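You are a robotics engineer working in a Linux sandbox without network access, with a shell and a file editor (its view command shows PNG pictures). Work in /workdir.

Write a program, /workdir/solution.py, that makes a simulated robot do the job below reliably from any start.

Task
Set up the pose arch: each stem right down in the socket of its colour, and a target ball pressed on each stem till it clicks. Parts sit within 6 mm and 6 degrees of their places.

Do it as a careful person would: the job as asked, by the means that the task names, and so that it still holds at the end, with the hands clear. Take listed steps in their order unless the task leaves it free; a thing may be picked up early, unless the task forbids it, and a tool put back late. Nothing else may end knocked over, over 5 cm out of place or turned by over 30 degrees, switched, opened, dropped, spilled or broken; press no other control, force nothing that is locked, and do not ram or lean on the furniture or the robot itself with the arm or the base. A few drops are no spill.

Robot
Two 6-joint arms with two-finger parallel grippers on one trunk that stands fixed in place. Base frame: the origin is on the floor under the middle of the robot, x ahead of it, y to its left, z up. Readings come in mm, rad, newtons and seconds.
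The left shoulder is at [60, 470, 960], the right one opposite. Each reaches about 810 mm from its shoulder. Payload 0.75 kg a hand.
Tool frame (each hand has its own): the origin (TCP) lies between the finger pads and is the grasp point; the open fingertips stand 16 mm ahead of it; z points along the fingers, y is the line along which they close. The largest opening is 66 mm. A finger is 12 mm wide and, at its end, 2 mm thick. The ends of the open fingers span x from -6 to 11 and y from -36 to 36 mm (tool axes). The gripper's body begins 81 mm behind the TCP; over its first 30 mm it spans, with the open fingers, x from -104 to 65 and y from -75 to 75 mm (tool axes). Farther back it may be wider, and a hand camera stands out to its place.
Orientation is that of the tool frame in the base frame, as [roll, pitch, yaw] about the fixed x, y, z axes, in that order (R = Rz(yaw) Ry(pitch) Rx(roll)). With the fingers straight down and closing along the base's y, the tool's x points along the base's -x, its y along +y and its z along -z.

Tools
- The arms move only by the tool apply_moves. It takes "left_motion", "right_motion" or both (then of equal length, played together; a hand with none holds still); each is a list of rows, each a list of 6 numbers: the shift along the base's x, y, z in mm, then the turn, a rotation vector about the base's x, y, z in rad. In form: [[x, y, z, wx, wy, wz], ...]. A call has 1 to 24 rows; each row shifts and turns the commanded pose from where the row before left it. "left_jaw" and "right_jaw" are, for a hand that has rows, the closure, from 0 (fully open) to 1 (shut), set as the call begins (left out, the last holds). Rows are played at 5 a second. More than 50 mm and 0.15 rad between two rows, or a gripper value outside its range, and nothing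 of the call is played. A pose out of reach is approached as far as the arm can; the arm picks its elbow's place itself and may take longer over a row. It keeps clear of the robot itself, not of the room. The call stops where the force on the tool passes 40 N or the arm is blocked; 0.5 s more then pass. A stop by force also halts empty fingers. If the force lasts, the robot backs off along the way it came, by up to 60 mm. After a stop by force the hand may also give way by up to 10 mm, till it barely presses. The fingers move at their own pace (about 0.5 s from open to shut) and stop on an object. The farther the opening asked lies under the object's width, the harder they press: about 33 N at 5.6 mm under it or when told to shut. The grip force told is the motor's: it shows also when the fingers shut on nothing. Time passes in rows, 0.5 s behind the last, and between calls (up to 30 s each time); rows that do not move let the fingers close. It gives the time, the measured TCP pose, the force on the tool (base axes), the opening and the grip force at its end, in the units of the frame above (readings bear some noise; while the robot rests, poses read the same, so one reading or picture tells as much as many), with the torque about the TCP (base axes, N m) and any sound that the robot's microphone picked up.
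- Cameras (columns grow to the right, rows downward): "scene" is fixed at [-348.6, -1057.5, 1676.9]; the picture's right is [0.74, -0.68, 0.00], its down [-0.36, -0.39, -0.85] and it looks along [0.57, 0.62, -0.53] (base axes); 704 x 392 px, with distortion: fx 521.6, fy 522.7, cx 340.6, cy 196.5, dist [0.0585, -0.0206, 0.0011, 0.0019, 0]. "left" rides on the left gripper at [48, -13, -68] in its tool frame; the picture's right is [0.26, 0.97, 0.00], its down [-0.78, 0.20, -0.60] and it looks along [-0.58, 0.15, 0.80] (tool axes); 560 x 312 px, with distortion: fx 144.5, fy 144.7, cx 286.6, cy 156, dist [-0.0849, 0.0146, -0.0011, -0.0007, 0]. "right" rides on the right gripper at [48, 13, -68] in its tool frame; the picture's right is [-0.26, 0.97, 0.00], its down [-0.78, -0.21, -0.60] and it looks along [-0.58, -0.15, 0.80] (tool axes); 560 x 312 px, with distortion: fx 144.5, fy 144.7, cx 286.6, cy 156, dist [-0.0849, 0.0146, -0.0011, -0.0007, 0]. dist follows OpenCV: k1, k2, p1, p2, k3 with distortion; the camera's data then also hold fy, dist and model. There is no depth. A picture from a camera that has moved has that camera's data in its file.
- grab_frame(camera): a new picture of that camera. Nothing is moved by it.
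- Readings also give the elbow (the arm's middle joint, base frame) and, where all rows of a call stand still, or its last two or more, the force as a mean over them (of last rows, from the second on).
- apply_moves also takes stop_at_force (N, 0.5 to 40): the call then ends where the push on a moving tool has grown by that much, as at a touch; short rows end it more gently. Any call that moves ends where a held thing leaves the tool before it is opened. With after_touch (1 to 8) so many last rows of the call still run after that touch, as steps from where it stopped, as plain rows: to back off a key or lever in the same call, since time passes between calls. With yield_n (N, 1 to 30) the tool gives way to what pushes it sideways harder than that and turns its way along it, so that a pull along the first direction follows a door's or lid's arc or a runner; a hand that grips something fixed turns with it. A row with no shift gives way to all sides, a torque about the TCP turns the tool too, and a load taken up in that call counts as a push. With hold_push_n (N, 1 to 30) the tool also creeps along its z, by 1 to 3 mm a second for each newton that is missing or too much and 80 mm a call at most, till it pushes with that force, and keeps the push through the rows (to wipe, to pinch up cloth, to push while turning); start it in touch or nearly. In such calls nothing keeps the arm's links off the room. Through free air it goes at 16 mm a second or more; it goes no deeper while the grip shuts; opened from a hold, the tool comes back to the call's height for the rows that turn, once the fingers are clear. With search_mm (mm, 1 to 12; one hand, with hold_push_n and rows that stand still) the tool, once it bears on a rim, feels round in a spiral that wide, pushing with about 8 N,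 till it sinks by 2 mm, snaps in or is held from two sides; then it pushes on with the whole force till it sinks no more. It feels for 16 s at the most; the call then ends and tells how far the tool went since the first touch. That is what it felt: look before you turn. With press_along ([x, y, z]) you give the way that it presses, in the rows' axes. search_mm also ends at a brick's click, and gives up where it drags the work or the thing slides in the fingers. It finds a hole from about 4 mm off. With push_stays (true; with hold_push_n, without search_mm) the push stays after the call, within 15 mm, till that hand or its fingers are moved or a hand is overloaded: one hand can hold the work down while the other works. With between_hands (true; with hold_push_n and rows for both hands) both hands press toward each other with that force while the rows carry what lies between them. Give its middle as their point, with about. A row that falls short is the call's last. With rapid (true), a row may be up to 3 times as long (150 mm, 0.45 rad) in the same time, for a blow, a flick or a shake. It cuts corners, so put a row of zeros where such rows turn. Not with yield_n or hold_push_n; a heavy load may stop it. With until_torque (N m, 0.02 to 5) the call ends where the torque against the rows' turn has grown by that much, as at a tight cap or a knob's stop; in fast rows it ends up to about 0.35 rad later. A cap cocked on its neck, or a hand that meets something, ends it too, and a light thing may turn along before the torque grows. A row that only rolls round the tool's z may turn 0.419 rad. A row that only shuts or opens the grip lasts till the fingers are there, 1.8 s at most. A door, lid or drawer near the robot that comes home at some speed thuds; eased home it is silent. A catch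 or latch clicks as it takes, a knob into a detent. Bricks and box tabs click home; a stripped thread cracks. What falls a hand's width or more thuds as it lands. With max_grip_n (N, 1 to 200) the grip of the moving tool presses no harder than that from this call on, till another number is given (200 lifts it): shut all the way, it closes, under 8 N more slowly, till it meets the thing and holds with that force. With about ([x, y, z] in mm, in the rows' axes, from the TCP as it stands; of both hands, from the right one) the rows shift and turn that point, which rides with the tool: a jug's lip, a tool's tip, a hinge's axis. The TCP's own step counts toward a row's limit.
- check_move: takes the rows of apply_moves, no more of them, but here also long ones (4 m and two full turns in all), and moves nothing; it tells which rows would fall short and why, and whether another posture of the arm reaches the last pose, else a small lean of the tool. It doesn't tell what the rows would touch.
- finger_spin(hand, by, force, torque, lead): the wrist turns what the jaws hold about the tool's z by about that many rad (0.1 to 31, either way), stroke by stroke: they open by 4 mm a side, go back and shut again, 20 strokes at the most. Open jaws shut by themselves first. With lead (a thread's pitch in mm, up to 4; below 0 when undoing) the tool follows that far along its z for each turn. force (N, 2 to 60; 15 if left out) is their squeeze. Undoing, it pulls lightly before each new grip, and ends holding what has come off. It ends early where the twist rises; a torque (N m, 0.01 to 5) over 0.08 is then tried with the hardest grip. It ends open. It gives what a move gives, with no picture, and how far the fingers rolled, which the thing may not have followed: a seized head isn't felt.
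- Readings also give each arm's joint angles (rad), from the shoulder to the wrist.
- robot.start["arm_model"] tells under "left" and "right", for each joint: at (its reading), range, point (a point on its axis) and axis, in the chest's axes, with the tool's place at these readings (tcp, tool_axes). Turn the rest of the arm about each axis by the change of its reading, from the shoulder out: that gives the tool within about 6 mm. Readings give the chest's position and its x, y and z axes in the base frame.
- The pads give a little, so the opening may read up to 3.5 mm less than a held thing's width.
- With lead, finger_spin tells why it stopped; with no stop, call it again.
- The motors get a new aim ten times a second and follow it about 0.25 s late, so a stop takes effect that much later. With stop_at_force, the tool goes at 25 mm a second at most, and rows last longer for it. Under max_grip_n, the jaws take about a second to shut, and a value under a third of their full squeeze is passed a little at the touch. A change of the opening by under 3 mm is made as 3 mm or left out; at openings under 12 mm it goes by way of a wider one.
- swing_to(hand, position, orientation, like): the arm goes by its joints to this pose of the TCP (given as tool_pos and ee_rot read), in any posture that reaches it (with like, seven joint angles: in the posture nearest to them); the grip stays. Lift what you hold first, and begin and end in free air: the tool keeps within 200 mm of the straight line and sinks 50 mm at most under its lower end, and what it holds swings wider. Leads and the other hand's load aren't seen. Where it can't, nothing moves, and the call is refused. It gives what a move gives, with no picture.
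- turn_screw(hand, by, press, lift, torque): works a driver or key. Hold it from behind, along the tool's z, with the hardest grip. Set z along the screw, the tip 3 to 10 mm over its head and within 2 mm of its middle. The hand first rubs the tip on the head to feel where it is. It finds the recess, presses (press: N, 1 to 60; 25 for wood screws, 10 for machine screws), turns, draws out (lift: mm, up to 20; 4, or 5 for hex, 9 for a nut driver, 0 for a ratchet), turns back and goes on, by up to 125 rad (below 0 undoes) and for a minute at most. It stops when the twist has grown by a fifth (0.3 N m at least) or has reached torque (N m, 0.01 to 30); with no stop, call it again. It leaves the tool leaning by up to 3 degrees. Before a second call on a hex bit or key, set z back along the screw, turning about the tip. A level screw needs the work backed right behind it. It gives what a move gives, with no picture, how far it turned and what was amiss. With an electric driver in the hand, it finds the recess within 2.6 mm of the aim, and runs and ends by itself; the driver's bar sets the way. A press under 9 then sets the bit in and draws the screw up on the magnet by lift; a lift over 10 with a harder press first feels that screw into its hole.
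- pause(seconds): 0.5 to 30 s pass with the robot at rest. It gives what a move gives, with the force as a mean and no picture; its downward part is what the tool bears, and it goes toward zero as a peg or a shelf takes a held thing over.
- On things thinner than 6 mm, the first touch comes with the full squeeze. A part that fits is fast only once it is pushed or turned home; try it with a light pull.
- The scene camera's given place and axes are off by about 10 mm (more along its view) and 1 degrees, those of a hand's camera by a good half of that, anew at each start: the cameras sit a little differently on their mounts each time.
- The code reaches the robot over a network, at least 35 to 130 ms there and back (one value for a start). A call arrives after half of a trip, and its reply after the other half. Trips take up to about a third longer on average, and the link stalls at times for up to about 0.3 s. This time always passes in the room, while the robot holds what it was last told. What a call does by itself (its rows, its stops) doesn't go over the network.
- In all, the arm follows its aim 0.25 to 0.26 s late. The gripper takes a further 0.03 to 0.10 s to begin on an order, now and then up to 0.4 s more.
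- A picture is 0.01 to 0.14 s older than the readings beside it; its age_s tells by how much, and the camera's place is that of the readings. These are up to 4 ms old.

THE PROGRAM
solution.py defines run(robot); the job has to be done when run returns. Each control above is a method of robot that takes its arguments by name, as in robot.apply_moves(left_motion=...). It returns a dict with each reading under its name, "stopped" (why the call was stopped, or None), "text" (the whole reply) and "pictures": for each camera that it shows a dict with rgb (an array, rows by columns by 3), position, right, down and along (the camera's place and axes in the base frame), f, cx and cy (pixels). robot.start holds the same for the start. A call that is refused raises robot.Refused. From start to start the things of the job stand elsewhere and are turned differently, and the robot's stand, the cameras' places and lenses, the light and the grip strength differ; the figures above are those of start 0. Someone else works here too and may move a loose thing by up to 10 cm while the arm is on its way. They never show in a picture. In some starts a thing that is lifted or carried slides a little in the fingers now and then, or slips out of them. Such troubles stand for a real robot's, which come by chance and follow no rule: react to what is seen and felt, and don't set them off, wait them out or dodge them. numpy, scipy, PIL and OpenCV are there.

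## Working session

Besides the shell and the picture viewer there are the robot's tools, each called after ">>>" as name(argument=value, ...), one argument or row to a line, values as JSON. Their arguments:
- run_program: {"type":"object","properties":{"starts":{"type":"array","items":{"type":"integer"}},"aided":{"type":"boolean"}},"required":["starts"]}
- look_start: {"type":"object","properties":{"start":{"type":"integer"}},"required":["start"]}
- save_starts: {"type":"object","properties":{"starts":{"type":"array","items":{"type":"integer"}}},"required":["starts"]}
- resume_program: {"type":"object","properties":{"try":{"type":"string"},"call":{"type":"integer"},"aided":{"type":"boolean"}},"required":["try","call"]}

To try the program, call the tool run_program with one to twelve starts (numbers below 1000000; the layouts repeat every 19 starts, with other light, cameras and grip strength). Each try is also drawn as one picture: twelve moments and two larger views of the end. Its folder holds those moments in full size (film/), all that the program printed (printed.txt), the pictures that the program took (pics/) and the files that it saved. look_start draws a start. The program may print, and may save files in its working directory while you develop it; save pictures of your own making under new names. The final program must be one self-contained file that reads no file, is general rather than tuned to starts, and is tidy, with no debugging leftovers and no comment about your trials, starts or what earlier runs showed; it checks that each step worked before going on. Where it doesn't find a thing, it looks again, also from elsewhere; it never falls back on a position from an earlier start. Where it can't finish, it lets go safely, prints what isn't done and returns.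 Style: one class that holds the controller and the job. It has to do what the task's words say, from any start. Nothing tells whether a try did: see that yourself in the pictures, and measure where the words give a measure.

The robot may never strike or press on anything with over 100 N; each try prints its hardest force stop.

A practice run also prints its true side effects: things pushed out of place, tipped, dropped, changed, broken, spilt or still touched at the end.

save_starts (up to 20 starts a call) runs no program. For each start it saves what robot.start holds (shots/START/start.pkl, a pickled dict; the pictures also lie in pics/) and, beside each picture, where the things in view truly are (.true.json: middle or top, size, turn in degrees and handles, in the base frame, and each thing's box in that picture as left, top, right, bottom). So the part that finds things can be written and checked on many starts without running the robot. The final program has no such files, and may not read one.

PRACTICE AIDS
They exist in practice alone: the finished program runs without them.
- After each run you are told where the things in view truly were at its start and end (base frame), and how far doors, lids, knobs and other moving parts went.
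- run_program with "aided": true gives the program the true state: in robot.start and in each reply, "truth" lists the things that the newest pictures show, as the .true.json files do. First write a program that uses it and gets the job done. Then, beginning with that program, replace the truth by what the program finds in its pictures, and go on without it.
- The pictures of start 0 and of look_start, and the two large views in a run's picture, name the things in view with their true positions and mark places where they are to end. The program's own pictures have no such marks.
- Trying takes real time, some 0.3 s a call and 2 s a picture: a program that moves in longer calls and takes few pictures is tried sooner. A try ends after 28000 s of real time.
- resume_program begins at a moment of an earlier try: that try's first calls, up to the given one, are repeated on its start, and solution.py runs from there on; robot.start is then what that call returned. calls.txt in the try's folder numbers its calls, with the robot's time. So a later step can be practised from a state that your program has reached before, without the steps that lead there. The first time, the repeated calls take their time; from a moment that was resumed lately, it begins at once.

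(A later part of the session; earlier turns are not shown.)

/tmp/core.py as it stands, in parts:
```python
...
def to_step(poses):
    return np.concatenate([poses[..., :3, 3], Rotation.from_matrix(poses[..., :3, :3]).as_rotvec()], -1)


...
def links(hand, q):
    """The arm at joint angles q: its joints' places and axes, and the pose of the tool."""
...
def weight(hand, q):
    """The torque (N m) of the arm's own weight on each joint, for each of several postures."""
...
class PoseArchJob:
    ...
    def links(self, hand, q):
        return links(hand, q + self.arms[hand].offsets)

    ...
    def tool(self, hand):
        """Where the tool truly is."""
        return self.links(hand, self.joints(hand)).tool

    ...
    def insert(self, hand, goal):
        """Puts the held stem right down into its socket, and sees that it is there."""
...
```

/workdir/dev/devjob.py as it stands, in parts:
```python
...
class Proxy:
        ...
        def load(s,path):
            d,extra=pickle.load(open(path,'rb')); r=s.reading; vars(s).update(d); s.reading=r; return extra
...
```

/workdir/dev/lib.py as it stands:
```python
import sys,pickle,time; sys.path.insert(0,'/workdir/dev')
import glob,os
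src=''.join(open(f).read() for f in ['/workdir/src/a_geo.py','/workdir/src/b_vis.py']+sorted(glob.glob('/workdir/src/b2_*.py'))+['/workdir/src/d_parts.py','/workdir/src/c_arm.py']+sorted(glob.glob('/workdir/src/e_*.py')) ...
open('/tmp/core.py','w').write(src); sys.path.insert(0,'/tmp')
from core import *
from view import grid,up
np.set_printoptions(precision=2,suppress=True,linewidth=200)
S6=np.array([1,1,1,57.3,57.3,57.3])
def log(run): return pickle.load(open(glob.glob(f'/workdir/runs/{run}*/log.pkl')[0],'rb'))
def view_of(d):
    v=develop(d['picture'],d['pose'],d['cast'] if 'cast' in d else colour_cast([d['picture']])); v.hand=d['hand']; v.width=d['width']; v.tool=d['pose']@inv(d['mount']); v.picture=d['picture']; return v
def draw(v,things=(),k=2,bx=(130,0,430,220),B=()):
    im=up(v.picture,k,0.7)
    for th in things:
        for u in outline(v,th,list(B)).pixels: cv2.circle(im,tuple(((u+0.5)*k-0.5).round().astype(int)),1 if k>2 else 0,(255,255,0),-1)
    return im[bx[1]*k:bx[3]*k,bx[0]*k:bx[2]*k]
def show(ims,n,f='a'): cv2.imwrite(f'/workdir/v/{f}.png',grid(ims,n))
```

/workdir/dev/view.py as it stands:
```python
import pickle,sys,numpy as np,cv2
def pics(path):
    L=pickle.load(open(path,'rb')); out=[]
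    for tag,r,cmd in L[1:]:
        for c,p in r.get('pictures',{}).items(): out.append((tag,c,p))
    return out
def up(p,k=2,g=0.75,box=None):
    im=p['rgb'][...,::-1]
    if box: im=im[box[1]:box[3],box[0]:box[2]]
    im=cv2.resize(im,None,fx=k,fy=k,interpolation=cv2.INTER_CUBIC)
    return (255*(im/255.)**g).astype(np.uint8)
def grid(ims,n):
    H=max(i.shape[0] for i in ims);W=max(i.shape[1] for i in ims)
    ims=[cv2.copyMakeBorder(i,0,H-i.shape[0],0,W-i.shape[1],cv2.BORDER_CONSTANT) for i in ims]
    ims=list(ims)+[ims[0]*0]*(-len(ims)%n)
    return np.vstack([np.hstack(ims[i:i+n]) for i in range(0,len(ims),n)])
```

```bash
cd /workdir; cat > /tmp/q5.py <<'E'
import sys; sys.path.insert(0,'/workdir/dev')
from lib import *
O=pickle.load(open('runs/020_start5/id.pkl','rb'))
q0=O[0][1]; print(weight('right',q0[None]))
for tag,qc,q,F,t,raw in O:
    if tag in (-1,0,1) or tag in (11,):
        a=links('right',q); J=np.c_[np.cross(a.axes,a.tool[:3,3]-a.points)/1000,a.axes]
        print(tag,'cmd',((qc-q0)*1000).round(0),'q',((q-q0)*1000).round(1),'tau',(-J@F).round(2))
E
python /tmp/q5.py
```

```text
[[ 0.    7.14  3.39 -0.3   0.12  0.01]]
-1 cmd [0. 0. 0. 0. 0. 0.] q [-3.1  6.3  4.5 -0.  -0.6 -3.7] tau [ 0.19  1.11  0.93 -0.21  0.23 -0.03]
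0 cmd [3. 0. 0. 0. 0. 0.] q [-2.4  6.7  4.8 -2.5 -0.8 -2.4] tau [ 0.28  1.08  0.61 -0.08 -0.03  0.03]
0 cmd [6. 0. 0. 0. 0. 0.] q [-0.8  7.   6.9 -0.5  0.  -4. ] tau [ 0.32  1.51  0.57 -0.1  -0.15 -0.02]
0 cmd [9. 0. 0. 0. 0. 0.] q [ 2.6  6.9  7.  -0.7 -0.8 -2.7] tau [ 0.26  0.85  0.18  0.01 -0.21  0.01]
0 cmd [12.  0.  0.  0.  0.  0.] q [ 5.4 10.2  5.7 -3.4  0.7 -1.2] tau [-0.06  0.42 -0.62  0.05 -0.51 -0.03]
0 cmd [15.  0.  0.  0.  0.  0.] q [ 7.5 10.3  6.9 -3.9  1.4  0.7] tau [ 0.11  0.37 -0.65  0.11 -0.51  0.02]
0 cmd [18.  0.  0.  0.  0.  0.] q [13.3 10.   7.  -4.1  1.1  1.6] tau [-0.17  1.19  0.25 -0.12 -0.36  0.03]
0 cmd [21.  0.  0.  0.  0.  0.] q [15.6 10.6  6.3 -4.5 -0.   3.8] tau [ 0.19  0.94  0.37 -0.04 -0.16  0.06]
0 cmd [24.  0.  0.  0.  0.  0.] q [17.1 12.5  8.5 -5.1  5.2  1.5] tau [-0.26 -0.25 -2.48  0.4  -1.56  0.02]
0 cmd [27.  0.  0.  0.  0.  0.] q [19.7 14.3  6.5 -3.7  7.9 -0.5] tau [ 0.11 -0.07 -1.29  0.3  -0.89  0.06]
0 cmd [30.  0.  0.  0.  0.  0.] q [22.3 13.9  7.  -3.9  6.3  1.8] tau [-0.31  0.03 -1.57  0.23 -1.05 -0.06]
0 cmd [27.  0.  0.  0.  0.  0.] q [22.4 14.8  5.6 -4.2  6.8  2.3] tau [-0.06  0.27 -0.73  0.23 -0.66  0.09]
0 cmd [24.  0.  0.  0.  0.  0.] q [22.6 14.8  5.2 -4.4  7.   2.8] tau [-0.59  0.29 -0.43 -0.03 -0.45 -0.01]
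0 cmd [21.  0.  0.  0.  0.  0.] q [22.7 14.7  5.8 -4.2  6.6  2.6] tau [-0.37  0.23 -1.05  0.1  -0.76 -0.06]
0 cmd [18.  0.  0.  0.  0.  0.] q [22.3 15.4  4.4 -3.4  6.8  1.7] tau [ 0.    0.5   0.48 -0.04  0.05  0.06]
0 cmd [15.  0.  0.  0.  0.  0.] q [20.2 14.1  5.9 -3.3  6.6  1.5] tau [-1.03  0.29 -0.9  -0.08 -0.76 -0.03]
0 cmd [12.  0.  0.  0.  0.  0.] q [17.5 14.6  6.1 -1.8  7.1  1.4] tau [-0.3   0.68  0.11 -0.1  -0.31 -0.02]
0 cmd [9. 0. 0. 0. 0. 0.] q [12.2 15.1  5.2 -1.6  8.6 -0.5] tau [-0.58 -0.04 -0.81  0.03 -0.52 -0.07]
0 cmd [6. 0. 0. 0. 0. 0.] q [11.4 13.5  7.5 -0.4  4.5  0.8] tau [-0.39  0.66  0.16 -0.05 -0.23  0.04]
0 cmd [3. 0. 0. 0. 0. 0.] q [ 7.5 13.9  6.1 -0.4  6.8 -1.2] tau [ 0.08  0.3   0.2  -0.03  0.05 -0.04]
0 cmd [0. 0. 0. 0. 0. 0.] q [ 6.  15.1  6.4 -4.6  1.2 -3.1] tau [-0.22  1.04  1.37 -0.35  0.43 -0.02]
0 cmd [-3.  0.  0.  0.  0.  0.] q [ 1.9 14.6  7.2 -0.7  0.9 -3.6] tau [-0.63  0.31 -0.08 -0.19 -0.17 -0.1 ]
0 cmd [-6.  0.  0.  0.  0.  0.] q [-2.1 15.3  7.   2.5 -0.4 -3.7] tau [-0.2   0.72  0.47 -0.16 -0.01 -0.04]
0 cmd [-9.  0.  0.  0.  0.  0.] q [-2.3 14.6  7.9 -4.2 -0.1 -3.3] tau [-0.07  0.23  0.1  -0.02  0.02  0.05]
0 cmd [-12.   0.   0.   0.   0.   0.] q [-7.1 14.6  7.4 -4.1  2.5 -2.7] tau [-0.48  0.47  0.4  -0.23  0.07  0.02]
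0 cmd [-15.   0.   0.   0.   0.   0.] q [-9.4 14.7  7.  -4.6  0.6 -2.7] tau [ 0.03  0.64  1.71 -0.19  0.85  0.12]
0 cmd [-18.   0.   0.   0.   0.   0.] q [-11.2  14.8   7.2  -4.6  -0.2  -1.9] tau [-0.57  0.66  1.32 -0.27  0.55  0.09]
0 cmd [-21.   0.   0.   0.   0.   0.] q [-17.   15.7   6.3  -3.1   1.9  -3.4] tau [-0.01  0.49  0.63 -0.13  0.3  -0.04]
0 cmd [-24.   0.   0.   0.   0.   0.] q [-19.2  14.4   8.9  -2.1   0.7  -3.2] tau [ 0.01  0.58  0.81 -0.16  0.41 -0.05]
0 cmd [-27.   0.   0.   0.   0.   0.] q [-22.8  15.3   8.1  -0.9   1.6  -2.7] tau [-0.33  0.42  0.3  -0.16  0.08 -0.06]
0 cmd [-30.   0.   0.   0.   0.   0.] q [-29.6  16.7   4.3   1.    7.9  -4.3] tau [-0.64  0.27 -0.61 -0.04 -0.53 -0.05]
0 cmd [-27.   0.   0.   0.   0.   0.] q [-29.5  16.    5.5   0.9   6.4  -2.8] tau [-0.2   0.31  0.07 -0.05 -0.1  -0.  ]
0 cmd [-24.   0.   0.   0.   0.   0.] q [-29.7  16.5   4.6   0.8   6.8  -2.7] tau [0.29 0.33 0.34 0.11 0.07 0.08]
0 cmd [-21.   0.   0.   0.   0.   0.] q [-29.6  16.    5.9   1.9   3.4  -4. ] tau [ 0.06  0.58 -0.    0.11 -0.28  0.09]
0 cmd [-18.   0.   0.   0.   0.   0.] q [-24.6  15.2   8.   -5.7   6.4  -1.9] tau [-0.41 -0.66 -1.69  0.27 -0.89  0.08]
0 cmd [-15.   0.   0.   0.   0.   0.] q [-22.1  15.2   7.9  -4.8   6.9  -0.3] tau [ 0.25 -0.01 -0.67  0.24 -0.45  0.09]
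0 cmd [-12.   0.   0.   0.   0.   0.] q [-17.9  16.    5.4  -8.2   7.2   6.5] tau [ 0.45 -0.08 -0.39  0.18 -0.25  0.05]
0 cmd [-9.  0.  0.  0.  0.  0.] q [-14.7  16.2   6.5  -6.9   3.2   5. ] tau [ 0.36  0.46  0.52 -0.1   0.15 -0.09]
0 cmd [-6.  0.  0.  0.  0.  0.] q [-10.5  15.3   7.5  -6.2   0.4   4.2] tau [ 0.8   0.01  0.71  0.05  0.48 -0.03]
0 cmd [-3.  0.  0.  0.  0.  0.] q [-9.  15.6  7.2 -7.   2.8  5.5] tau [-0.09  0.04 -0.56  0.1  -0.35 -0.01]
0 cmd [0. 0. 0. 0. 0. 0.] q [-5.9 15.8  6.4 -6.4  2.2  6.1] tau [ 0.12  0.63  0.69 -0.08  0.18  0.02]
-1 cmd [0. 0. 0. 0. 0. 0.] q [-4.9 15.6  6.8 -6.4  1.6  7. ] tau [ 0.36  0.62  0.79 -0.07  0.3  -0.  ]
1 cmd [0. 4. 0. 0. 0. 0.] q [-4.5 15.2  9.9 -2.8 -5.6  4.8] tau [ 0.39  0.89  1.38 -0.22  0.58 -0.07]
1 cmd [0. 8. 0. 0. 0. 0.] q [-4.6 14.8 11.4 -0.6 -2.7  3.1] tau [-0.14  0.75 -0.2  -0.1  -0.38 -0.05]
1 cmd [ 0. 12.  0.  0.  0.  0.] q [-4.1 18.7 10.1 -2.1 -0.8  3.3] tau [-0.16  0.37 -0.95  0.09 -0.84 -0.05]
1 cmd [ 0. 16.  0.  0.  0.  0.] q [-3.8 23.3  9.3 -3.5  1.7  2.8] tau [-0.23  0.61 -0.63 -0.02 -0.63 -0.07]
1 cmd [ 0. 20.  0.  0.  0.  0.] q [-4.3 28.   7.9 -4.1  3.8  2.2] tau [-0.37  0.68 -0.28 -0.09 -0.57 -0.03]
1 cmd [ 0. 24.  0.  0.  0.  0.] q [-3.9 32.6  9.4 -2.2  1.3 -1. ] tau [-0.57  0.32 -1.51  0.14 -1.14  0.06]
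1 cmd [ 0. 28.  0.  0.  0.  0.] q [-4.4 34.7  7.8 -2.2  2.5 -1.4] tau [ 0.08  0.76 -0.32  0.12 -0.57  0.05]
1 cmd [ 0. 32.  0.  0.  0.  0.] q [-4.3 39.2  9.1 -3.4 -0.3 -0.5] tau [ 0.14 -0.06 -1.12  0.28 -0.65  0.04]
1 cmd [ 0. 36.  0.  0.  0.  0.] q [-3.9 40.2 10.7 -2.5 -3.2 -1.1] tau [ 0.    1.25  0.37 -0.07 -0.27  0.  ]
1 cmd [ 0. 40.  0.  0.  0.  0.] q [-3.7 44.7  9.8 -2.9 -4.1  0.1] tau [ 0.37  1.62  1.1  -0.13  0.14  0.04]
1 cmd [ 0. 36.  0.  0.  0.  0.] q [-2.2 45.4  8.8 -4.6 -2.6  3.1] tau [ 0.05  0.09 -0.82  0.15 -0.51  0.04]
1 cmd [ 0. 32.  0.  0.  0.  0.] q [-2.3 44.4 10.6 -6.9  1.8  6.9] tau [-0.6  -0.83 -2.56  0.39 -1.42  0.08]
1 cmd [ 0. 28.  0.  0.  0.  0.] q [ -1.7  44.9   9.2 -10.9   1.7  10.8] tau [ 0.17 -0.26 -0.2   0.05 -0.1   0.04]
1 cmd [ 0. 24.  0.  0.  0.  0.] q [-1.5 44.5 10.3 -4.3 -1.6  8. ] tau [ 0.11 -0.03  0.79 -0.08  0.54 -0.01]
1 cmd [ 0. 20.  0.  0.  0.  0.] q [-1.4 44.3  9.9 -5.3  1.7  9.4] tau [ 0.11 -1.09 -0.71  0.19  0.01 -0.  ]
1 cmd [ 0. 16.  0.  0.  0.  0.] q [-1.5 44.  10.1 -4.1  1.6  3.9] tau [ 0.62 -0.87 -0.06  0.19  0.42 -0.04]
1 cmd [ 0. 12.  0.  0.  0.  0.] q [-1.9 44.1  9.2 -4.4  2.4  4.1] tau [ 1.09 -1.14  1.28  0.08  1.35  0.01]
1 cmd [0. 8. 0. 0. 0. 0.] q [-1.4 41.9  7.8 -5.1  3.4  4.4] tau [ 0.63 -1.21  1.   -0.03  1.22  0.  ]
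1 cmd [0. 4. 0. 0. 0. 0.] q [-1.1 35.1 10.  -5.  -4.8  4.9] tau [ 1.67 -1.11  2.01  0.01  1.88 -0.03]
1 cmd [0. 0. 0. 0. 0. 0.] q [-2.1 33.4 10.  -6.8 -0.7  1.8] tau [ 0.77 -1.51  0.33  0.19  0.92  0.04]
1 cmd [ 0. -4.  0.  0.  0.  0.] q [-1.8 29.6 10.1  0.5 -1.   1. ] tau [ 0.73 -1.2   1.18 -0.03  1.3  -0.05]
1 cmd [ 0. -8.  0.  0.  0.  0.] q [-1.9 26.1  9.1  0.8  2.7  0.6] tau [ 0.99 -1.37  0.73  0.14  1.18 -0.02]
1 cmd [  0. -12.   0.   0.   0.   0.] q [-1.6 19.8  9.5 -1.2 -0.1  2. ] tau [ 0.96 -1.08  1.4  -0.16  1.35 -0.13]
1 cmd [  0. -16.   0.   0.   0.   0.] q [-1.7 19.5  9.7 -4.1  1.5  0.7] tau [ 0.72 -1.8  -0.35  0.3   0.55  0.05]
1 cmd [  0. -20.   0.   0.   0.   0.] q [-1.5 12.4 10.1  0.8 -2.4 -4. ] tau [ 0.72 -0.61  1.71 -0.13  1.4  -0.02]
1 cmd [  0. -24.   0.   0.   0.   0.] q [-1.6 13.3  7.7 -2.4  3.7 -2.3] tau [ 0.34 -1.56  0.15  0.08  0.77  0.  ]
1 cmd [  0. -28.   0.   0.   0.   0.] q [-1.6  8.1  9.5 -4.4  6.1 -0.4] tau [ 0.45 -1.88 -0.3   0.25  0.59  0.07]
1 cmd [  0. -32.   0.   0.   0.   0.] q [-1.1  2.2  9.9  0.2 -0.3 -4.2] tau [ 0.45 -1.13  0.96  0.01  1.1  -0.03]
1 cmd [  0. -36.   0.   0.   0.   0.] q [-1.2 -0.7  8.2 -0.5  4.  -3.7] tau [ 0.65 -0.84  0.58  0.05  0.84 -0.04]
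1 cmd [  0. -40.   0.   0.   0.   0.] q [-1.4 -6.   8.4 -3.7  0.6 -2.1] tau [ 0.48 -1.35  0.77  0.01  0.99  0.05]
1 cmd [  0. -36.   0.   0.   0.   0.] q [-1.2 -7.   9.9 -3.2 -0.1 -0.7] tau [-0.21 -1.27 -0.08  0.09  0.43  0.04]
1 cmd [  0. -32.   0.   0.   0.   0.] q [-0.9 -7.3  9.3  0.9  1.7 -1.3] tau [ 0.35 -0.32  0.81 -0.05  0.63 -0.05]
1 cmd [  0. -28.   0.   0.   0.   0.] q [-1.  -7.5  9.8  0.1  0.9 -2.7] tau [ 0.57 -0.12  0.61 -0.01  0.44 -0.04]
1 cmd [  0. -24.   0.   0.   0.   0.] q [-1.5 -6.3  8.5 -0.9 -1.8 -2.6] tau [-0.04  0.51  0.36 -0.08  0.09 -0.01]
1 cmd [  0. -20.   0.   0.   0.   0.] q [-1.3 -5.7  6.8 -1.5  2.6 -1.2] tau [ 0.06  0.63  0.22 -0.01 -0.16 -0.01]
1 cmd [  0. -16.   0.   0.   0.   0.] q [-1.5 -6.2  7.5 -7.3  2.  -0.7] tau [-0.36 -0.49 -1.86  0.32 -1.07  0.07]
1 cmd [  0. -12.   0.   0.   0.   0.] q [-1.4 -5.5  7.  -7.3 -2.4 -0.2] tau [-0.56  1.46  1.01 -0.36 -0.03 -0.02]
1 cmd [ 0. -8.  0.  0.  0.  0.] q [-1.   0.5  8.9 -6.   4.4 -1.8] tau [-0.68  0.13 -1.69  0.23 -1.21  0.08]
1 cmd [ 0. -4.  0.  0.  0.  0.] q [-1.2  2.5  9.2 -5.3  1.6 -1.6] tau [-0.17  0.72 -0.33  0.06 -0.56  0.01]
1 cmd [0. 0. 0. 0. 0. 0.] q [-1.2  5.8  8.  -5.1  3.7 -0.5] tau [-0.57  0.42 -1.03 -0.01 -0.84 -0.05]
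-1 cmd [0. 0. 0. 0. 0. 0.] q [-1.2  6.1  8.3 -4.8  3.3 -0.9] tau [ 0.12  0.74 -0.74  0.11 -0.66 -0.02]
-1 cmd [0. 0. 0. 0. 0. 0.] q [-0.2 15.3  5.  -5.6  4.3  0.8] tau [ 0.33  0.93  1.   -0.12  0.37  0.04]
-1 cmd [0. 0. 0. 0. 0. 0.] q [-0.4 16.  10.7 -7.9 -1.9 -0.2] tau [-0.14 -0.09  0.37 -0.    0.28  0.1 ]
-1 cmd [0. 0. 0. 0. 0. 0.] q [-0.6 17.2  9.6 -2.7 -0.2 -1.4] tau [0.28 0.06 0.06 0.12 0.08 0.01]
11 cmd [ 0. 32.  0.  0.  0.  0.] q [-6.  35.6  9.7  0.7 -3.2 -4.6] tau [ 0.35  1.51  1.38 -0.1   0.37  0.08]
11 cmd [ 0. 32.  0.  0.  0.  0.] q [-6.  35.8 10.8  2.  -3.5 -6.1] tau [0.61 1.08 0.8  0.02 0.13 0.02]
11 cmd [  0. -32.   0.   0.   0.   0.] q [-6.4 -1.8 11.2  1.9 -2.8 -6.9] tau [ 1.03 -0.26  1.62  0.05  1.31  0.1 ]
11 cmd [  0. -32.   0.   0.   0.   0.] q [-5.3 -3.4 12.5 -0.3 -5.2 -5.3] tau [ 0.89 -0.72  1.1   0.1   1.18  0.08]
11 cmd [ 0. 32.  0.  0.  0.  0.] q [-5.7 36.4 10.5  1.2 -1.7 -4.2] tau [ 0.01  1.07  0.26  0.05 -0.23  0.09]
11 cmd [ 0. 32.  0.  0.  0.  0.] q [-4.5 38.  11.7  1.4 -2.9 -2.4] tau [ 0.11  1.38  0.35 -0.01 -0.28  0.04]
11 cmd [  0. -32.   0.   0.   0.   0.] q [-5.1  1.4 11.5  1.7  0.2 -4.7] tau [ 1.42 -0.73  1.53  0.04  1.39 -0.  ]
11 cmd [  0. -32.   0.   0.   0.   0.] q [-4.2 -3.  12.4 -1.1 -3.2 -3.7] tau [ 1.33 -0.72  1.65 -0.01  1.48  0.01]
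11 cmd [0. 0. 0. 0. 0. 0.] q [-4.   3.4 13.8  0.8 -9.6 -3.5] tau [-0.16  1.37  0.77 -0.13  0.01  0.06]
11 cmd [0. 0. 0. 0. 0. 0.] q [-3.7  6.7 14.6  2.5 -8.3 -3.9] tau [ 0.44  1.06 -0.04  0.19 -0.31  0.06]
```

```bash
cd /workdir; cat > /tmp/q5.py <<'E'
import sys; sys.path.insert(0,'/workdir/dev')
from lib import *
O=pickle.load(open('runs/020_start5/id.pkl','rb'))
q0=O[0][1]; T0=links('right',q0).tool
for tag,qc,q,F,t,raw in O[:25]+O[164:206]:
        T=links('right',q).tool
        print(tag,'cmd',((qc-q0)*1000).round(0),'q',((q-q0)*1000).round(1),'raw',((np.delete(raw,2)-q0)*1000).round(1),'dpose',(to_step(inv(links('right',qc).tool)@T)*[1,1,1,1000,1000,1000]).round(1))
E
python /tmp/q5.py
```

```text
-1 cmd [0. 0. 0. 0. 0. 0.] q [-3.1  6.3  4.5 -0.  -0.6 -3.7] raw [-3.  8.  3. -3. -1. -2.] dpose [ 4.2 -1.1  2.9 -3.4  7.2  3.7]
0 cmd [3. 0. 0. 0. 0. 0.] q [-2.4  6.7  4.8 -2.5 -0.8 -2.4] raw [-3.  8.  4. -3. -1. -2.] dpose [ 5.3 -2.4  2.7 -1.4  8.9  5.8]
0 cmd [6. 0. 0. 0. 0. 0.] q [-0.8  7.   6.9 -0.5  0.  -4. ] raw [-1.  8.  4. -3.  1. -2.] dpose [ 6.2 -2.4  2.9 -3.4  9.5  7.7]
0 cmd [9. 0. 0. 0. 0. 0.] q [ 2.6  6.9  7.  -0.7 -0.8 -2.7] raw [ 3.  8.  4. -3.  1. -2.] dpose [ 6.1 -2.4  3.  -2.9  9.4  8.5]
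0 cmd [12.  0.  0.  0.  0.  0.] q [ 5.4 10.2  5.7 -3.4  0.7 -1.2] raw [ 6. 11.  4. -3.  1. -2.] dpose [ 7.2 -2.7  4.1 -3.9 13.3  9.3]
0 cmd [15.  0.  0.  0.  0.  0.] q [ 7.5 10.3  6.9 -3.9  1.4  0.7] raw [ 6. 11.  4. -3.  2. -2.] dpose [ 8.  -2.9  4.1 -4.4 14.8 12.2]
0 cmd [18.  0.  0.  0.  0.  0.] q [13.3 10.   7.  -4.1  1.1  1.6] raw [13. 11.  4. -3.  1. -2.] dpose [ 7.3 -1.7  4.6 -5.4 15.1 10.5]
0 cmd [21.  0.  0.  0.  0.  0.] q [15.6 10.6  6.3 -4.5 -0.   3.8] raw [15. 13.  4. -3. -1.  2.] dpose [ 7.4 -2.3  4.6 -3.9 14.6 13.1]
0 cmd [24.  0.  0.  0.  0.  0.] q [17.1 12.5  8.5 -5.1  5.2  1.5] raw [17. 15.  4. -7.  8.  2.] dpose [ 9.7 -1.9  5.5 -9.4 20.6 13.4]
0 cmd [27.  0.  0.  0.  0.  0.] q [19.7 14.3  6.5 -3.7  7.9 -0.5] raw [20. 15.  4. -7.  8.  2.] dpose [  9.7  -1.9   5.8 -11.9  20.8  12.6]
0 cmd [30.  0.  0.  0.  0.  0.] q [22.3 13.9  7.  -3.9  6.3  1.8] raw [22. 15.  4. -7.  8.  3.] dpose [  9.8  -2.3   5.7 -10.5  20.3  15.2]
0 cmd [27.  0.  0.  0.  0.  0.] q [22.4 14.8  5.6 -4.2  6.8  2.3] raw [22. 15.  4. -7.  8.  3.] dpose [  8.9  -1.1   6.4 -11.9  20.8  12.6]
0 cmd [24.  0.  0.  0.  0.  0.] q [22.6 14.8  5.2 -4.4  7.   2.8] raw [22. 15.  4. -5.  8.  3.] dpose [  8.2   0.3   7.  -13.4  21.3  10.1]
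0 cmd [21.  0.  0.  0.  0.  0.] q [22.7 14.7  5.8 -4.2  6.6  2.6] raw [22. 15.  4. -5.  8.  3.] dpose [  7.7   1.7   7.7 -14.9  21.8   7.5]
0 cmd [18.  0.  0.  0.  0.  0.] q [22.3 15.4  4.4 -3.4  6.8  1.7] raw [22. 17.  4. -5.  6.  2.] dpose [  6.8   2.7   8.3 -16.4  21.3   4.8]
0 cmd [15.  0.  0.  0.  0.  0.] q [20.2 14.1  5.9 -3.3  6.6  1.5] raw [20. 17.  4. -5.  6.  2.] dpose [  6.7   3.4   8.2 -16.9  21.5   3.9]
0 cmd [12.  0.  0.  0.  0.  0.] q [17.5 14.6  6.1 -1.8  7.1  1.4] raw [18. 17.  4. -3.  8.  2.] dpose [  6.7   3.8   8.5 -18.4  21.3   4.8]
0 cmd [9. 0. 0. 0. 0. 0.] q [12.2 15.1  5.2 -1.6  8.6 -0.5] raw [13. 17.  4. -3.  8.  2.] dpose [  7.2   2.8   8.1 -18.4  21.3   4.8]
0 cmd [6. 0. 0. 0. 0. 0.] q [11.4 13.5  7.5 -0.4  4.5  0.8] raw [11. 17.  4. -1.  8.  0.] dpose [  6.5   3.7   8.3 -16.9  19.2   5.2]
0 cmd [3. 0. 0. 0. 0. 0.] q [ 7.5 13.9  6.1 -0.4  6.8 -1.2] raw [ 8. 17.  4.  0.  8. -2.] dpose [  6.5   3.4   8.  -17.9  19.5   3.5]
0 cmd [0. 0. 0. 0. 0. 0.] q [ 6.  15.1  6.4 -4.6  1.2 -3.1] raw [ 6. 17.  4. -7.  2. -2.] dpose [  6.6   2.8   8.9 -12.9  20.5  -1.6]
0 cmd [-3.  0.  0.  0.  0.  0.] q [ 1.9 14.6  7.2 -0.7  0.9 -3.6] raw [ 3. 17.  4. -3.  2. -2.] dpose [  6.5   2.7   8.6 -13.9  17.9   1.4]
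0 cmd [-6.  0.  0.  0.  0.  0.] q [-2.1 15.3  7.   2.5 -0.4 -3.7] raw [-3. 17.  4.  0.  1. -2.] dpose [  6.2   2.2   8.6 -13.9  15.2   4.4]
0 cmd [-9.  0.  0.  0.  0.  0.] q [-2.3 14.6  7.9 -4.2 -0.1 -3.3] raw [-3. 17.  4. -5.  1. -2.] dpose [  6.7   3.1   9.1 -12.9  20.5  -1.6]
0 cmd [-12.   0.   0.   0.   0.   0.] q [-7.1 14.6  7.4 -4.1  2.5 -2.7] raw [-6. 17.  4. -5.  4. -2.] dpose [  7.2   2.7   8.6 -13.9  21.2   0.3]
-1 cmd [0. 0. 0. 0. 0. 0.] q [-0.4 16.  10.7 -7.9 -1.9 -0.2] raw [-1. 18.  8. -8. -1.  0.] dpose [10.  -0.3  8.8 -8.4 23.9  7. ]
4 cmd [0. 0. 0. 0. 3. 0.] q [-0.7 15.8 11.3 -6.3 -0.4 -1.6] raw [-1. 17.  8. -8.  1.  0.] dpose [ 9.8 -0.5  8.8 -7.9 22.3  7. ]
4 cmd [0. 0. 0. 0. 6. 0.] q [-0.5 15.6 11.7 -6.3 -0.6 -1.6] raw [-1. 17. 10. -8.  1.  0.] dpose [ 9.5 -0.9  8.8 -5.4 20.7  7. ]
4 cmd [0. 0. 0. 0. 9. 0.] q [ 0.2 15.2 11.2 -6.5  9.1  0.6] raw [-1. 17. 10. -7. 11.  0.] dpose [  9.7   0.5   8.7 -10.9  23.9   8.1]
4 cmd [ 0.  0.  0.  0. 12.  0.] q [ 0.4 15.4 11.  -6.6  9.1  0.8] raw [-1. 18.  8. -7. 11.  0.] dpose [ 9.3 -0.   8.7 -8.4 22.3  8.1]
4 cmd [ 0.  0.  0.  0. 15.  0.] q [-0.2 15.6 10.9 -5.1 11.  -0.7] raw [-1. 18.  8. -7. 11.  0.] dpose [ 9.1 -0.4  8.7 -7.9 20.6  8.2]
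4 cmd [ 0.  0.  0.  0. 18.  0.] q [-0.2 15.6 10.9 -5.1 11.  -0.7] raw [-1. 18.  8. -7. 13.  0.] dpose [ 8.8 -0.9  8.7 -5.3 19.   8.2]
4 cmd [ 0.  0.  0.  0. 21.  0.] q [-1.  15.4 11.7 -2.7 20.5 -2.2] raw [-1. 18.  8. -5. 22.  0.] dpose [  9.6   0.2   8.6 -11.8  21.2   9.1]
4 cmd [ 0.  0.  0.  0. 24.  0.] q [-0.8 15.6 11.5 -2.8 20.5 -2. ] raw [-1. 18.  8. -5. 22.  0.] dpose [ 9.2 -0.3  8.7 -9.3 19.6  9.2]
4 cmd [ 0.  0.  0.  0. 27.  0.] q [-0.9 16.1 10.1 -3.8 23.9 -0.6] raw [-1. 18.  8. -5. 23.  0.] dpose [ 9.  -0.6  8.6 -8.8 19.9  9.6]
4 cmd [ 0.  0.  0.  0. 30.  0.] q [-0.9 16.1 10.1 -3.8 23.9 -0.6] raw [-1. 18.  8. -5. 23.  0.] dpose [ 8.7 -1.1  8.7 -6.3 18.3  9.6]
4 cmd [ 0.  0.  0.  0. 27.  0.] q [-0.8 15.8 10.6 -3.7 23.7 -0.7] raw [-1. 18.  8. -5. 23.  0.] dpose [ 9.1 -0.5  8.6 -8.8 19.9  9.6]
4 cmd [ 0.  0.  0.  0. 24.  0.] q [-0.6 15.7 11.2 -3.5 23.3 -0.9] raw [-1. 18.  8. -5. 23.  0.] dpose [  9.5   0.1   8.7 -11.3  21.6   9.6]
4 cmd [ 0.  0.  0.  0. 21.  0.] q [-0.6 15.6 11.1 -3.7 23.5 -0.7] raw [-1. 18.  8. -5. 25.  0.] dpose [  9.8   0.6   8.6 -13.8  23.2   9.6]
4 cmd [ 0.  0.  0.  0. 18.  0.] q [-0.4 15.9 11.  -2.9 24.  -1.1] raw [-1. 18.  8. -5. 25.  0.] dpose [ 10.1   1.4   8.8 -17.3  24.8   9.6]
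4 cmd [ 0.  0.  0.  0. 15.  0.] q [-0.1 16.3  9.6 -4.7 19.4  0.3] raw [-1. 18.  8. -5. 20.  0.] dpose [  9.7   0.9   8.7 -14.9  24.5   9.1]
4 cmd [ 0.  0.  0.  0. 12.  0.] q [-0.8 16.2 10.  -4.6 15.4 -0.1] raw [-1. 18.  8. -7. 16.  2.] dpose [  9.9   0.5   8.6 -13.9  24.    9.5]
4 cmd [0. 0. 0. 0. 9. 0.] q [-0.3 16.1  9.5 -6.2 13.9  1.6] raw [-1. 18.  8. -7. 15.  2.] dpose [ 10.    0.8   8.6 -14.4  25.7   9.4]
4 cmd [0. 0. 0. 0. 6. 0.] q [-0.4 16.4  9.1 -6.3 14.1  1.7] raw [-1. 18.  8. -7. 15.  3.] dpose [ 10.3   1.3   8.6 -16.9  27.3   9.4]
4 cmd [0. 0. 0. 0. 3. 0.] q [-0.6 15.8  8.9  0.3  4.4  2.7] raw [-1. 18.  6. -1.  6.  3.] dpose [  8.5   0.6   8.3 -13.4  18.8  14.4]
4 cmd [0. 0. 0. 0. 0. 0.] q [-0.6 16.   9.   0.4  4.2  2.5] raw [-1. 18.  6. -1.  4.  3.] dpose [  8.9   1.1   8.4 -15.9  20.4  14.4]
4 cmd [ 0.  0.  0.  0. -3.  0.] q [-0.5 16.9  8.  -0.5  1.6  2.1] raw [-1. 18.  6. -1.  2.  3.] dpose [  9.    1.    8.6 -16.   21.2  13.3]
4 cmd [ 0.  0.  0.  0. -6.  0.] q [-0.6 17.2  7.5 -0.6  1.8  2.2] raw [-1. 18.  6. -1.  1.  3.] dpose [  9.3   1.4   8.6 -18.5  22.9  13.3]
4 cmd [ 0.  0.  0.  0. -9.  0.] q [-0.7 17.3  7.  -0.8  2.3  2.4] raw [-1. 18.  6. -1.  1.  3.] dpose [  9.5   1.8   8.5 -21.   24.5  13.2]
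4 cmd [  0.   0.   0.   0. -12.   0.] q [-0.2 16.7  7.8 -2.2  0.1  3.6] raw [-1. 18.  6. -1.  1.  3.] dpose [  9.8   2.3   8.5 -21.5  26.2  13.2]
4 cmd [  0.   0.   0.   0. -15.   0.] q [ -0.5  16.4   6.   -3.3 -14.6   3.2] raw [ -1.  18.   4.  -3. -15.   3.] dpose [  8.1  -0.2   8.  -10.   19.1  11.4]
4 cmd [  0.   0.   0.   0. -18.   0.] q [ -0.3  15.8   7.6  -4.1 -16.6   2.6] raw [ -1.  18.   4.  -5. -15.   3.] dpose [  8.6   0.3   8.1 -11.   20.9  10.5]
4 cmd [  0.   0.   0.   0. -21.   0.] q [ -0.   16.6   5.4  -6.7 -14.1   4.6] raw [ -1.  18.   4.  -5. -15.   3.] dpose [  9.    0.8   8.1 -14.   24.6  10. ]
4 cmd [  0.   0.   0.   0. -24.   0.] q [ -0.6  16.2   6.5  -4.2 -15.5   1.9] raw [ -1.  18.   4.  -5. -15.   3.] dpose [  9.2   1.2   8.  -16.5  24.3   9.6]
4 cmd [  0.   0.   0.   0. -27.   0.] q [ -1.   16.    7.4  -3.2 -22.6   0.7] raw [ -1.  18.   4.  -5. -22.   3.] dpose [  9.    0.6   8.  -13.5  21.8   9.7]
4 cmd [  0.   0.   0.   0. -30.   0.] q [ -0.4  15.2   8.8  -4.4 -25.2   1.8] raw [ -1.  18.   4.  -7. -22.   3.] dpose [  9.4   1.1   8.  -14.1  23.5   9.6]
4 cmd [  0.   0.   0.   0. -27.   0.] q [ -0.5  15.4   8.3  -4.6 -24.8   2. ] raw [ -1.  18.   4.  -7. -22.   3.] dpose [  9.    0.5   8.  -11.5  21.9   9.6]
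4 cmd [  0.   0.   0.   0. -24.   0.] q [ -0.5  16.2   6.2  -5.9 -21.    3.7] raw [ -1.  18.   4.  -7. -22.   3.] dpose [  8.7   0.1   8.  -11.   22.2  10. ]
4 cmd [  0.   0.   0.   0. -21.   0.] q [ -0.6  15.7   7.5  -4.4 -22.2   2.1] raw [ -1.  18.   4.  -7. -20.   3.] dpose [ 8.4 -0.3  8.  -8.5 19.6  9.9]
4 cmd [  0.   0.   0.   0. -18.   0.] q [ -1.1  16.2   7.3  -1.9 -21.4   0.6] raw [ -1.  18.   4.  -5. -20.   3.] dpose [ 8.  -0.8  8.1 -7.5 16.8 10.6]
4 cmd [  0.   0.   0.   0. -15.   0.] q [ -0.5  16.3  11.7  -2.8 -21.7   0.4] raw [ -1.  18.   8.  -5. -20.   2.] dpose [ 9.4 -0.5  9.1 -7.  19.1 11.3]
4 cmd [  0.   0.   0.   0. -12.   0.] q [ -1.1  17.8   9.1  -2.4 -13.2  -1.8] raw [ -1.  18.   8.  -3. -13.  -2.] dpose [  9.5  -0.3   9.1 -11.   20.8   9.4]
4 cmd [ 0.  0.  0.  0. -9.  0.] q [-0.8 17.6  8.9 -3.1 -9.3 -2.3] raw [ -1.  18.   8.  -3. -12.  -2.] dpose [  9.5  -0.    9.  -11.5  21.5   8.1]
4 cmd [ 0.  0.  0.  0. -6.  0.] q [-1.  17.6  9.3 -2.9 -5.9 -2.3] raw [-1. 18.  8. -3. -6. -2.] dpose [  9.6  -0.    9.1 -12.   21.8   8.5]
4 cmd [ 0.  0.  0.  0. -3.  0.] q [-0.6 17.  10.4 -1.7 -3.5 -2.7] raw [-1. 18.  8. -3. -3. -2.] dpose [  9.6   0.3   9.1 -12.5  21.1   8.8]
4 cmd [0. 0. 0. 0. 0. 0.] q [-0.4 15.8 12.6 -1.4 -4.3 -3.2] raw [-1. 18.  8. -3. -1. -2.] dpose [ 9.4  0.1  9.  -9.9 19.5  8.8]
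-1 cmd [0. 0. 0. 0. 0. 0.] q [-0.6 17.2  9.6 -2.7 -0.2 -1.4] raw [-1. 18.  8. -3. -1. -2.] dpose [  9.4   0.1   9.  -11.9  21.5   9.2]
```

```bash
cd /workdir; cat > /tmp/q5.py <<'E'
import sys; sys.path.insert(0,'/workdir/dev')
from lib import *
O=pickle.load(open('runs/020_start5/id.pkl','rb'))
q0=O[0][1]; T0=links('right',q0).tool
a=links('right',q0); J=np.c_[np.cross(a.axes,a.tool[:3,3]-a.points)/1000,a.axes]; print(J)
for tag,qc,q,F,t,raw in O[82:123]+O[164:185]+O[205:226]:
        print(tag,'cmd',((qc-q0)*1000).round(0)[max(tag,0)],'raw',((np.delete(raw,2)-q0)*1000).round(1),'F',F)
E
python /tmp/q5.py
```

```text
[[-0.33  0.42  0.    0.    0.    1.  ]
 [-0.05 -0.03 -0.53 -0.48  0.88  0.  ]
 [-0.26 -0.14 -0.33 -0.48  0.88  0.  ]
 [-0.03  0.13  0.08  0.8   0.44 -0.42]
 [-0.2  -0.03 -0.03 -0.19  0.84  0.51]
 [ 0.   -0.    0.    0.05  0.53 -0.85]]
-1 cmd 0.0 raw [-1.  8.  6. -5.  4. -2.] F [-3.8  -3.1   1.8   0.07 -0.09 -0.07]
2 cmd 4.0 raw [-1.  8.  6. -5.  4. -2.] F [ 0.7   0.3   2.4  -0.03  0.1  -0.01]
2 cmd 8.0 raw [-1. 10.  8. -5.  2. -2.] F [ 1.5   1.1   2.5  -0.05  0.08 -0.02]
2 cmd 12.0 raw [-1. 15. 10. -3.  9. -2.] F [-2.8  -1.3   2.1  -0.06 -0.08 -0.04]
2 cmd 16.0 raw [-1. 15. 11. -1.  8. -2.] F [ 0.4   1.6   2.4  -0.09  0.09  0.02]
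2 cmd 20.0 raw [-1. 15. 25.  2. -1. -9.] F [ 0.4   0.9   1.   -0.01  0.06 -0.04]
2 cmd 24.0 raw [-1. 15. 25. -5.  2.  0.] F [-0.4  -0.8   1.    0.09 -0.06 -0.03]
2 cmd 28.0 raw [-1. 15. 29. -5.  2.  0.] F [ 3.1   1.8   0.4   0.09 -0.04 -0.05]
2 cmd 32.0 raw [-1. 15. 32. -5.  2.  0.] F [ 3.3   1.8   1.   -0.02  0.12  0.06]
2 cmd 36.0 raw [-1. 15. 39. -5.  2.  0.] F [-0.1  -0.2   0.3   0.05 -0.11 -0.01]
2 cmd 40.0 raw [-1. 15. 41. -5.  2.  0.] F [ 3.2   3.    0.9  -0.02  0.05  0.08]
2 cmd 36.0 raw [-1. 15. 43. -5.  2.  0.] F [ 1.4  -0.1  -0.6   0.02 -0.06 -0.03]
2 cmd 32.0 raw [-1. 15. 41. -8.  8.  3.] F [-6.6  -4.   -0.2   0.06 -0.08 -0.03]
2 cmd 28.0 raw [-1. 15. 39. -1.  6.  0.] F [-6.   -2.9   0.1  -0.08  0.   -0.05]
2 cmd 24.0 raw [-1. 17. 36. -1.  8.  0.] F [-6.4  -3.1  -0.5   0.01 -0.09 -0.09]
2 cmd 20.0 raw [-1. 17. 27. -5.  6.  0.] F [-1.4  -1.8   0.5   0.04  0.05  0.14]
2 cmd 16.0 raw [-1. 17. 27. -5. -1.  2.] F [-1.9  -0.5   0.    0.01  0.12 -0.04]
2 cmd 12.0 raw [-1. 17. 27. -7.  1.  2.] F [-6.6  -3.1  -0.3   0.07 -0.07 -0.07]
2 cmd 8.0 raw [-1. 17. 24. -1.  2.  0.] F [-4.3  -2.8  -0.7  -0.09  0.11 -0.04]
2 cmd 4.0 raw [-1. 17. 15. -1.  6.  0.] F [-6.1  -3.1   0.5   0.1  -0.08 -0.04]
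2 cmd 0.0 raw [-1. 17. 10. -3.  8.  0.] F [-6.5  -3.3   0.3   0.05  0.09  0.02]
2 cmd -4.0 raw [-1. 17.  3. -5.  8.  0.] F [-5.   -2.6  -0.2   0.06  0.07  0.09]
2 cmd -8.0 raw [-1. 17.  3. -8.  4.  5.] F [-6.6  -4.   -1.2   0.07 -0.1   0.02]
2 cmd -12.0 raw [-1. 17.  3. -3.  2.  3.] F [-4.4  -2.2  -0.6  -0.05  0.02 -0.01]
2 cmd -16.0 raw [-1. 17. -4. -3.  6.  3.] F [-6.   -4.4  -0.2  -0.01 -0.11 -0.05]
2 cmd -20.0 raw [-1. 17. -4. -7.  1.  3.] F [-4.3  -1.9   0.7  -0.07  0.11  0.04]
2 cmd -24.0 raw [ -1.  17. -11.  -3.   2.   2.] F [-7.2  -2.9  -1.4   0.06 -0.06 -0.08]
2 cmd -28.0 raw [ -1.  17. -16.  -3.   6.   2.] F [-6.4  -3.7  -0.7   0.05 -0.07 -0.03]
2 cmd -32.0 raw [ -1.  17. -20.  -7.   8.   2.] F [-6.4  -3.4  -1.4   0.04 -0.1   0.03]
2 cmd -36.0 raw [ -1.  17. -25.  -1.   8.   2.] F [-7.9  -3.1   0.7  -0.07  0.03 -0.07]
2 cmd -40.0 raw [ -1.  17. -29.  -7.   4.   0.] F [-3.5  -2.7   0.1   0.07  0.11  0.  ]
2 cmd -36.0 raw [ -1.  17. -29.  -7.   4.   0.] F [-4.   -1.6   0.1  -0.04 -0.11 -0.05]
2 cmd -32.0 raw [ -1.  17. -29.  -5.   2.   0.] F [ 2.6   1.7   1.6  -0.08  0.09  0.01]
2 cmd -28.0 raw [ -1.  17. -25.  -1.  -1.  -2.] F [ 4.2   1.7   1.5  -0.1   0.09 -0.02]
2 cmd -24.0 raw [ -1.  17. -23.  -5.   6.   0.] F [-1.9  -1.3   0.8   0.04 -0.06  0.02]
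2 cmd -20.0 raw [ -1.  17. -20.  -5.   2.   0.] F [ 3.7   2.4   1.7  -0.1   0.07  0.1 ]
2 cmd -16.0 raw [ -1.  17. -11.  -3.  -3.   0.] F [ 3.7   2.    1.   -0.08  0.07  0.04]
2 cmd -12.0 raw [-1. 17. -9. -8. -3.  0.] F [ 3.    2.6   0.6  -0.04 -0.06  0.  ]
2 cmd -8.0 raw [-1. 17. -3.  0.  1. -2.] F [ 4.    2.1   1.5  -0.09  0.12  0.02]
2 cmd -4.0 raw [-1. 17.  1. -3. -1. -2.] F [4.6  2.   0.4  0.04 0.12 0.02]
2 cmd 0.0 raw [-1. 17.  3. -5.  6. -2.] F [-0.4  -1.1   0.6   0.06 -0.09  0.01]
-1 cmd 0.0 raw [-1. 18.  8. -8. -1.  0.] F [ 1.2   1.1  -0.5  -0.01 -0.07  0.07]
4 cmd 3.0 raw [-1. 17.  8. -8.  1.  0.] F [ 1.3   1.2  -0.5   0.03 -0.09 -0.02]
4 cmd 6.0 raw [-1. 17. 10. -8.  1.  0.] F [ 4.9   2.1   0.4  -0.07  0.05  0.07]
4 cmd 9.0 raw [-1. 17. 10. -7. 11.  0.] F [-2.5  -0.7   0.8  -0.04 -0.11  0.06]
4 cmd 12.0 raw [-1. 18.  8. -7. 11.  0.] F [-1.3  -1.5   0.1  -0.04 -0.1   0.04]
4 cmd 15.0 raw [-1. 18.  8. -7. 11.  0.] F [-1.8  -0.3  -0.4  -0.03 -0.08 -0.03]
4 cmd 18.0 raw [-1. 18.  8. -7. 13.  0.] F [-1.4  -0.6  -0.3  -0.03 -0.05  0.  ]
4 cmd 21.0 raw [-1. 18.  8. -5. 22.  0.] F [-3.9  -1.7   0.3  -0.08 -0.13  0.01]
4 cmd 24.0 raw [-1. 18.  8. -5. 22.  0.] F [-1.3  -1.   -0.3  -0.03 -0.02  0.  ]
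4 cmd 27.0 raw [-1. 18.  8. -5. 23.  0.] F [-1.6  -0.2   0.3  -0.04 -0.11 -0.02]
4 cmd 30.0 raw [-1. 18.  8. -5. 23.  0.] F [ 3.6   2.    0.   -0.07  0.07  0.04]
4 cmd 27.0 raw [-1. 18.  8. -5. 23.  0.] F [-0.5  -0.8   0.   -0.04 -0.02  0.01]
4 cmd 24.0 raw [-1. 18.  8. -5. 23.  0.] F [-3.6  -1.9   1.1   0.   -0.07 -0.02]
4 cmd 21.0 raw [-1. 18.  8. -5. 25.  0.] F [-2.4  -1.5   0.   -0.05 -0.05 -0.04]
4 cmd 18.0 raw [-1. 18.  8. -5. 25.  0.] F [-5.   -2.   -0.2   0.03  0.07  0.05]
4 cmd 15.0 raw [-1. 18.  8. -5. 20.  0.] F [-1.7  -1.1  -0.1   0.05  0.07  0.12]
4 cmd 12.0 raw [-1. 18.  8. -7. 16.  2.] F [-2.4  -1.6  -0.9   0.04  0.05  0.12]
4 cmd 9.0 raw [-1. 18.  8. -7. 15.  2.] F [-1.2  -1.2  -1.1   0.03  0.04  0.08]
4 cmd 6.0 raw [-1. 18.  8. -7. 15.  3.] F [-3.6  -4.   -1.4   0.06  0.03  0.09]
4 cmd 3.0 raw [-1. 18.  6. -1.  6.  3.] F [ 1.4   0.8   0.5  -0.04  0.11  0.  ]
4 cmd 0.0 raw [-1. 18.  6. -1.  4.  3.] F [ 1.    0.5   0.8   0.06  0.15 -0.06]
-1 cmd 0.0 raw [-1. 18.  8. -3. -1. -2.] F [ 0.3  -0.4   0.1  -0.07 -0.04 -0.01]
5 cmd 3.0 raw [-1. 18.  8. -3.  1. -2.] F [-0.3   0.2  -0.2  -0.02 -0.1  -0.04]
5 cmd 6.0 raw [-1. 18.  8. -3.  1.  2.] F [ 1.    0.4  -0.9   0.05 -0.03  0.12]
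5 cmd 9.0 raw [-1. 18.  8. -3.  1.  3.] F [-1.4  -0.8   0.1   0.01 -0.01  0.12]
5 cmd 12.0 raw [-1. 18.  8. -3.  1.  7.] F [ 1.9   1.   -0.2  -0.02 -0.05  0.12]
5 cmd 15.0 raw [-1. 18.  8. -3.  1.  7.] F [ 2.1   0.8  -0.4   0.01 -0.02  0.07]
5 cmd 18.0 raw [-1. 18.  8. -3.  1. 10.] F [ 1.3   0.   -0.3   0.01  0.    0.12]
5 cmd 21.0 raw [-1. 18.  8. -3.  1. 14.] F [ 1.2  -0.2  -0.4  -0.04 -0.01  0.1 ]
5 cmd 24.0 raw [-1. 18.  8. -3.  1. 17.] F [ 1.4  -0.6   0.2  -0.01 -0.03  0.11]
5 cmd 27.0 raw [-1. 18.  8. -3.  1. 21.] F [ 0.9   0.9  -0.1   0.   -0.02  0.09]
5 cmd 30.0 raw [-1. 18.  8. -3.  1. 23.] F [ 1.3   0.9  -0.4  -0.01 -0.02  0.12]
5 cmd 27.0 raw [-1. 18.  8. -3.  1. 23.] F [ 1.8   0.2  -1.7  -0.02  0.01  0.11]
5 cmd 24.0 raw [-1. 18.  8. -3.  1. 23.] F [ 1.4   0.5   0.    0.   -0.03  0.13]
5 cmd 21.0 raw [-1. 18.  8. -3.  4. 23.] F [-1.7  -0.6  -0.5   0.    0.02  0.01]
5 cmd 18.0 raw [-1. 18.  8. -3.  2. 23.] F [-0.1  -0.7  -0.7   0.04  0.15 -0.05]
5 cmd 15.0 raw [-1. 18.  8. -3.  2. 23.] F [-1.5  -0.3  -0.3  -0.03  0.14  0.01]
5 cmd 12.0 raw [-1. 18.  8. -3.  4. 19.] F [-3.   -1.4  -0.4   0.   -0.02 -0.18]
5 cmd 9.0 raw [-1. 18.  8. -3.  4. 19.] F [-3.8  -0.8  -0.2   0.05 -0.01 -0.15]
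5 cmd 6.0 raw [-1. 18.  8. -3.  4. 17.] F [-2.6  -2.1  -0.6   0.06 -0.06 -0.15]
5 cmd 3.0 raw [-1. 18.  8. -3.  4. 12.] F [-2.7  -2.1   0.2   0.02 -0.05 -0.14]
5 cmd 0.0 raw [-1. 18.  8. -3.  8.  9.] F [-3.6  -1.5  -0.9   0.05 -0.01 -0.17]
```

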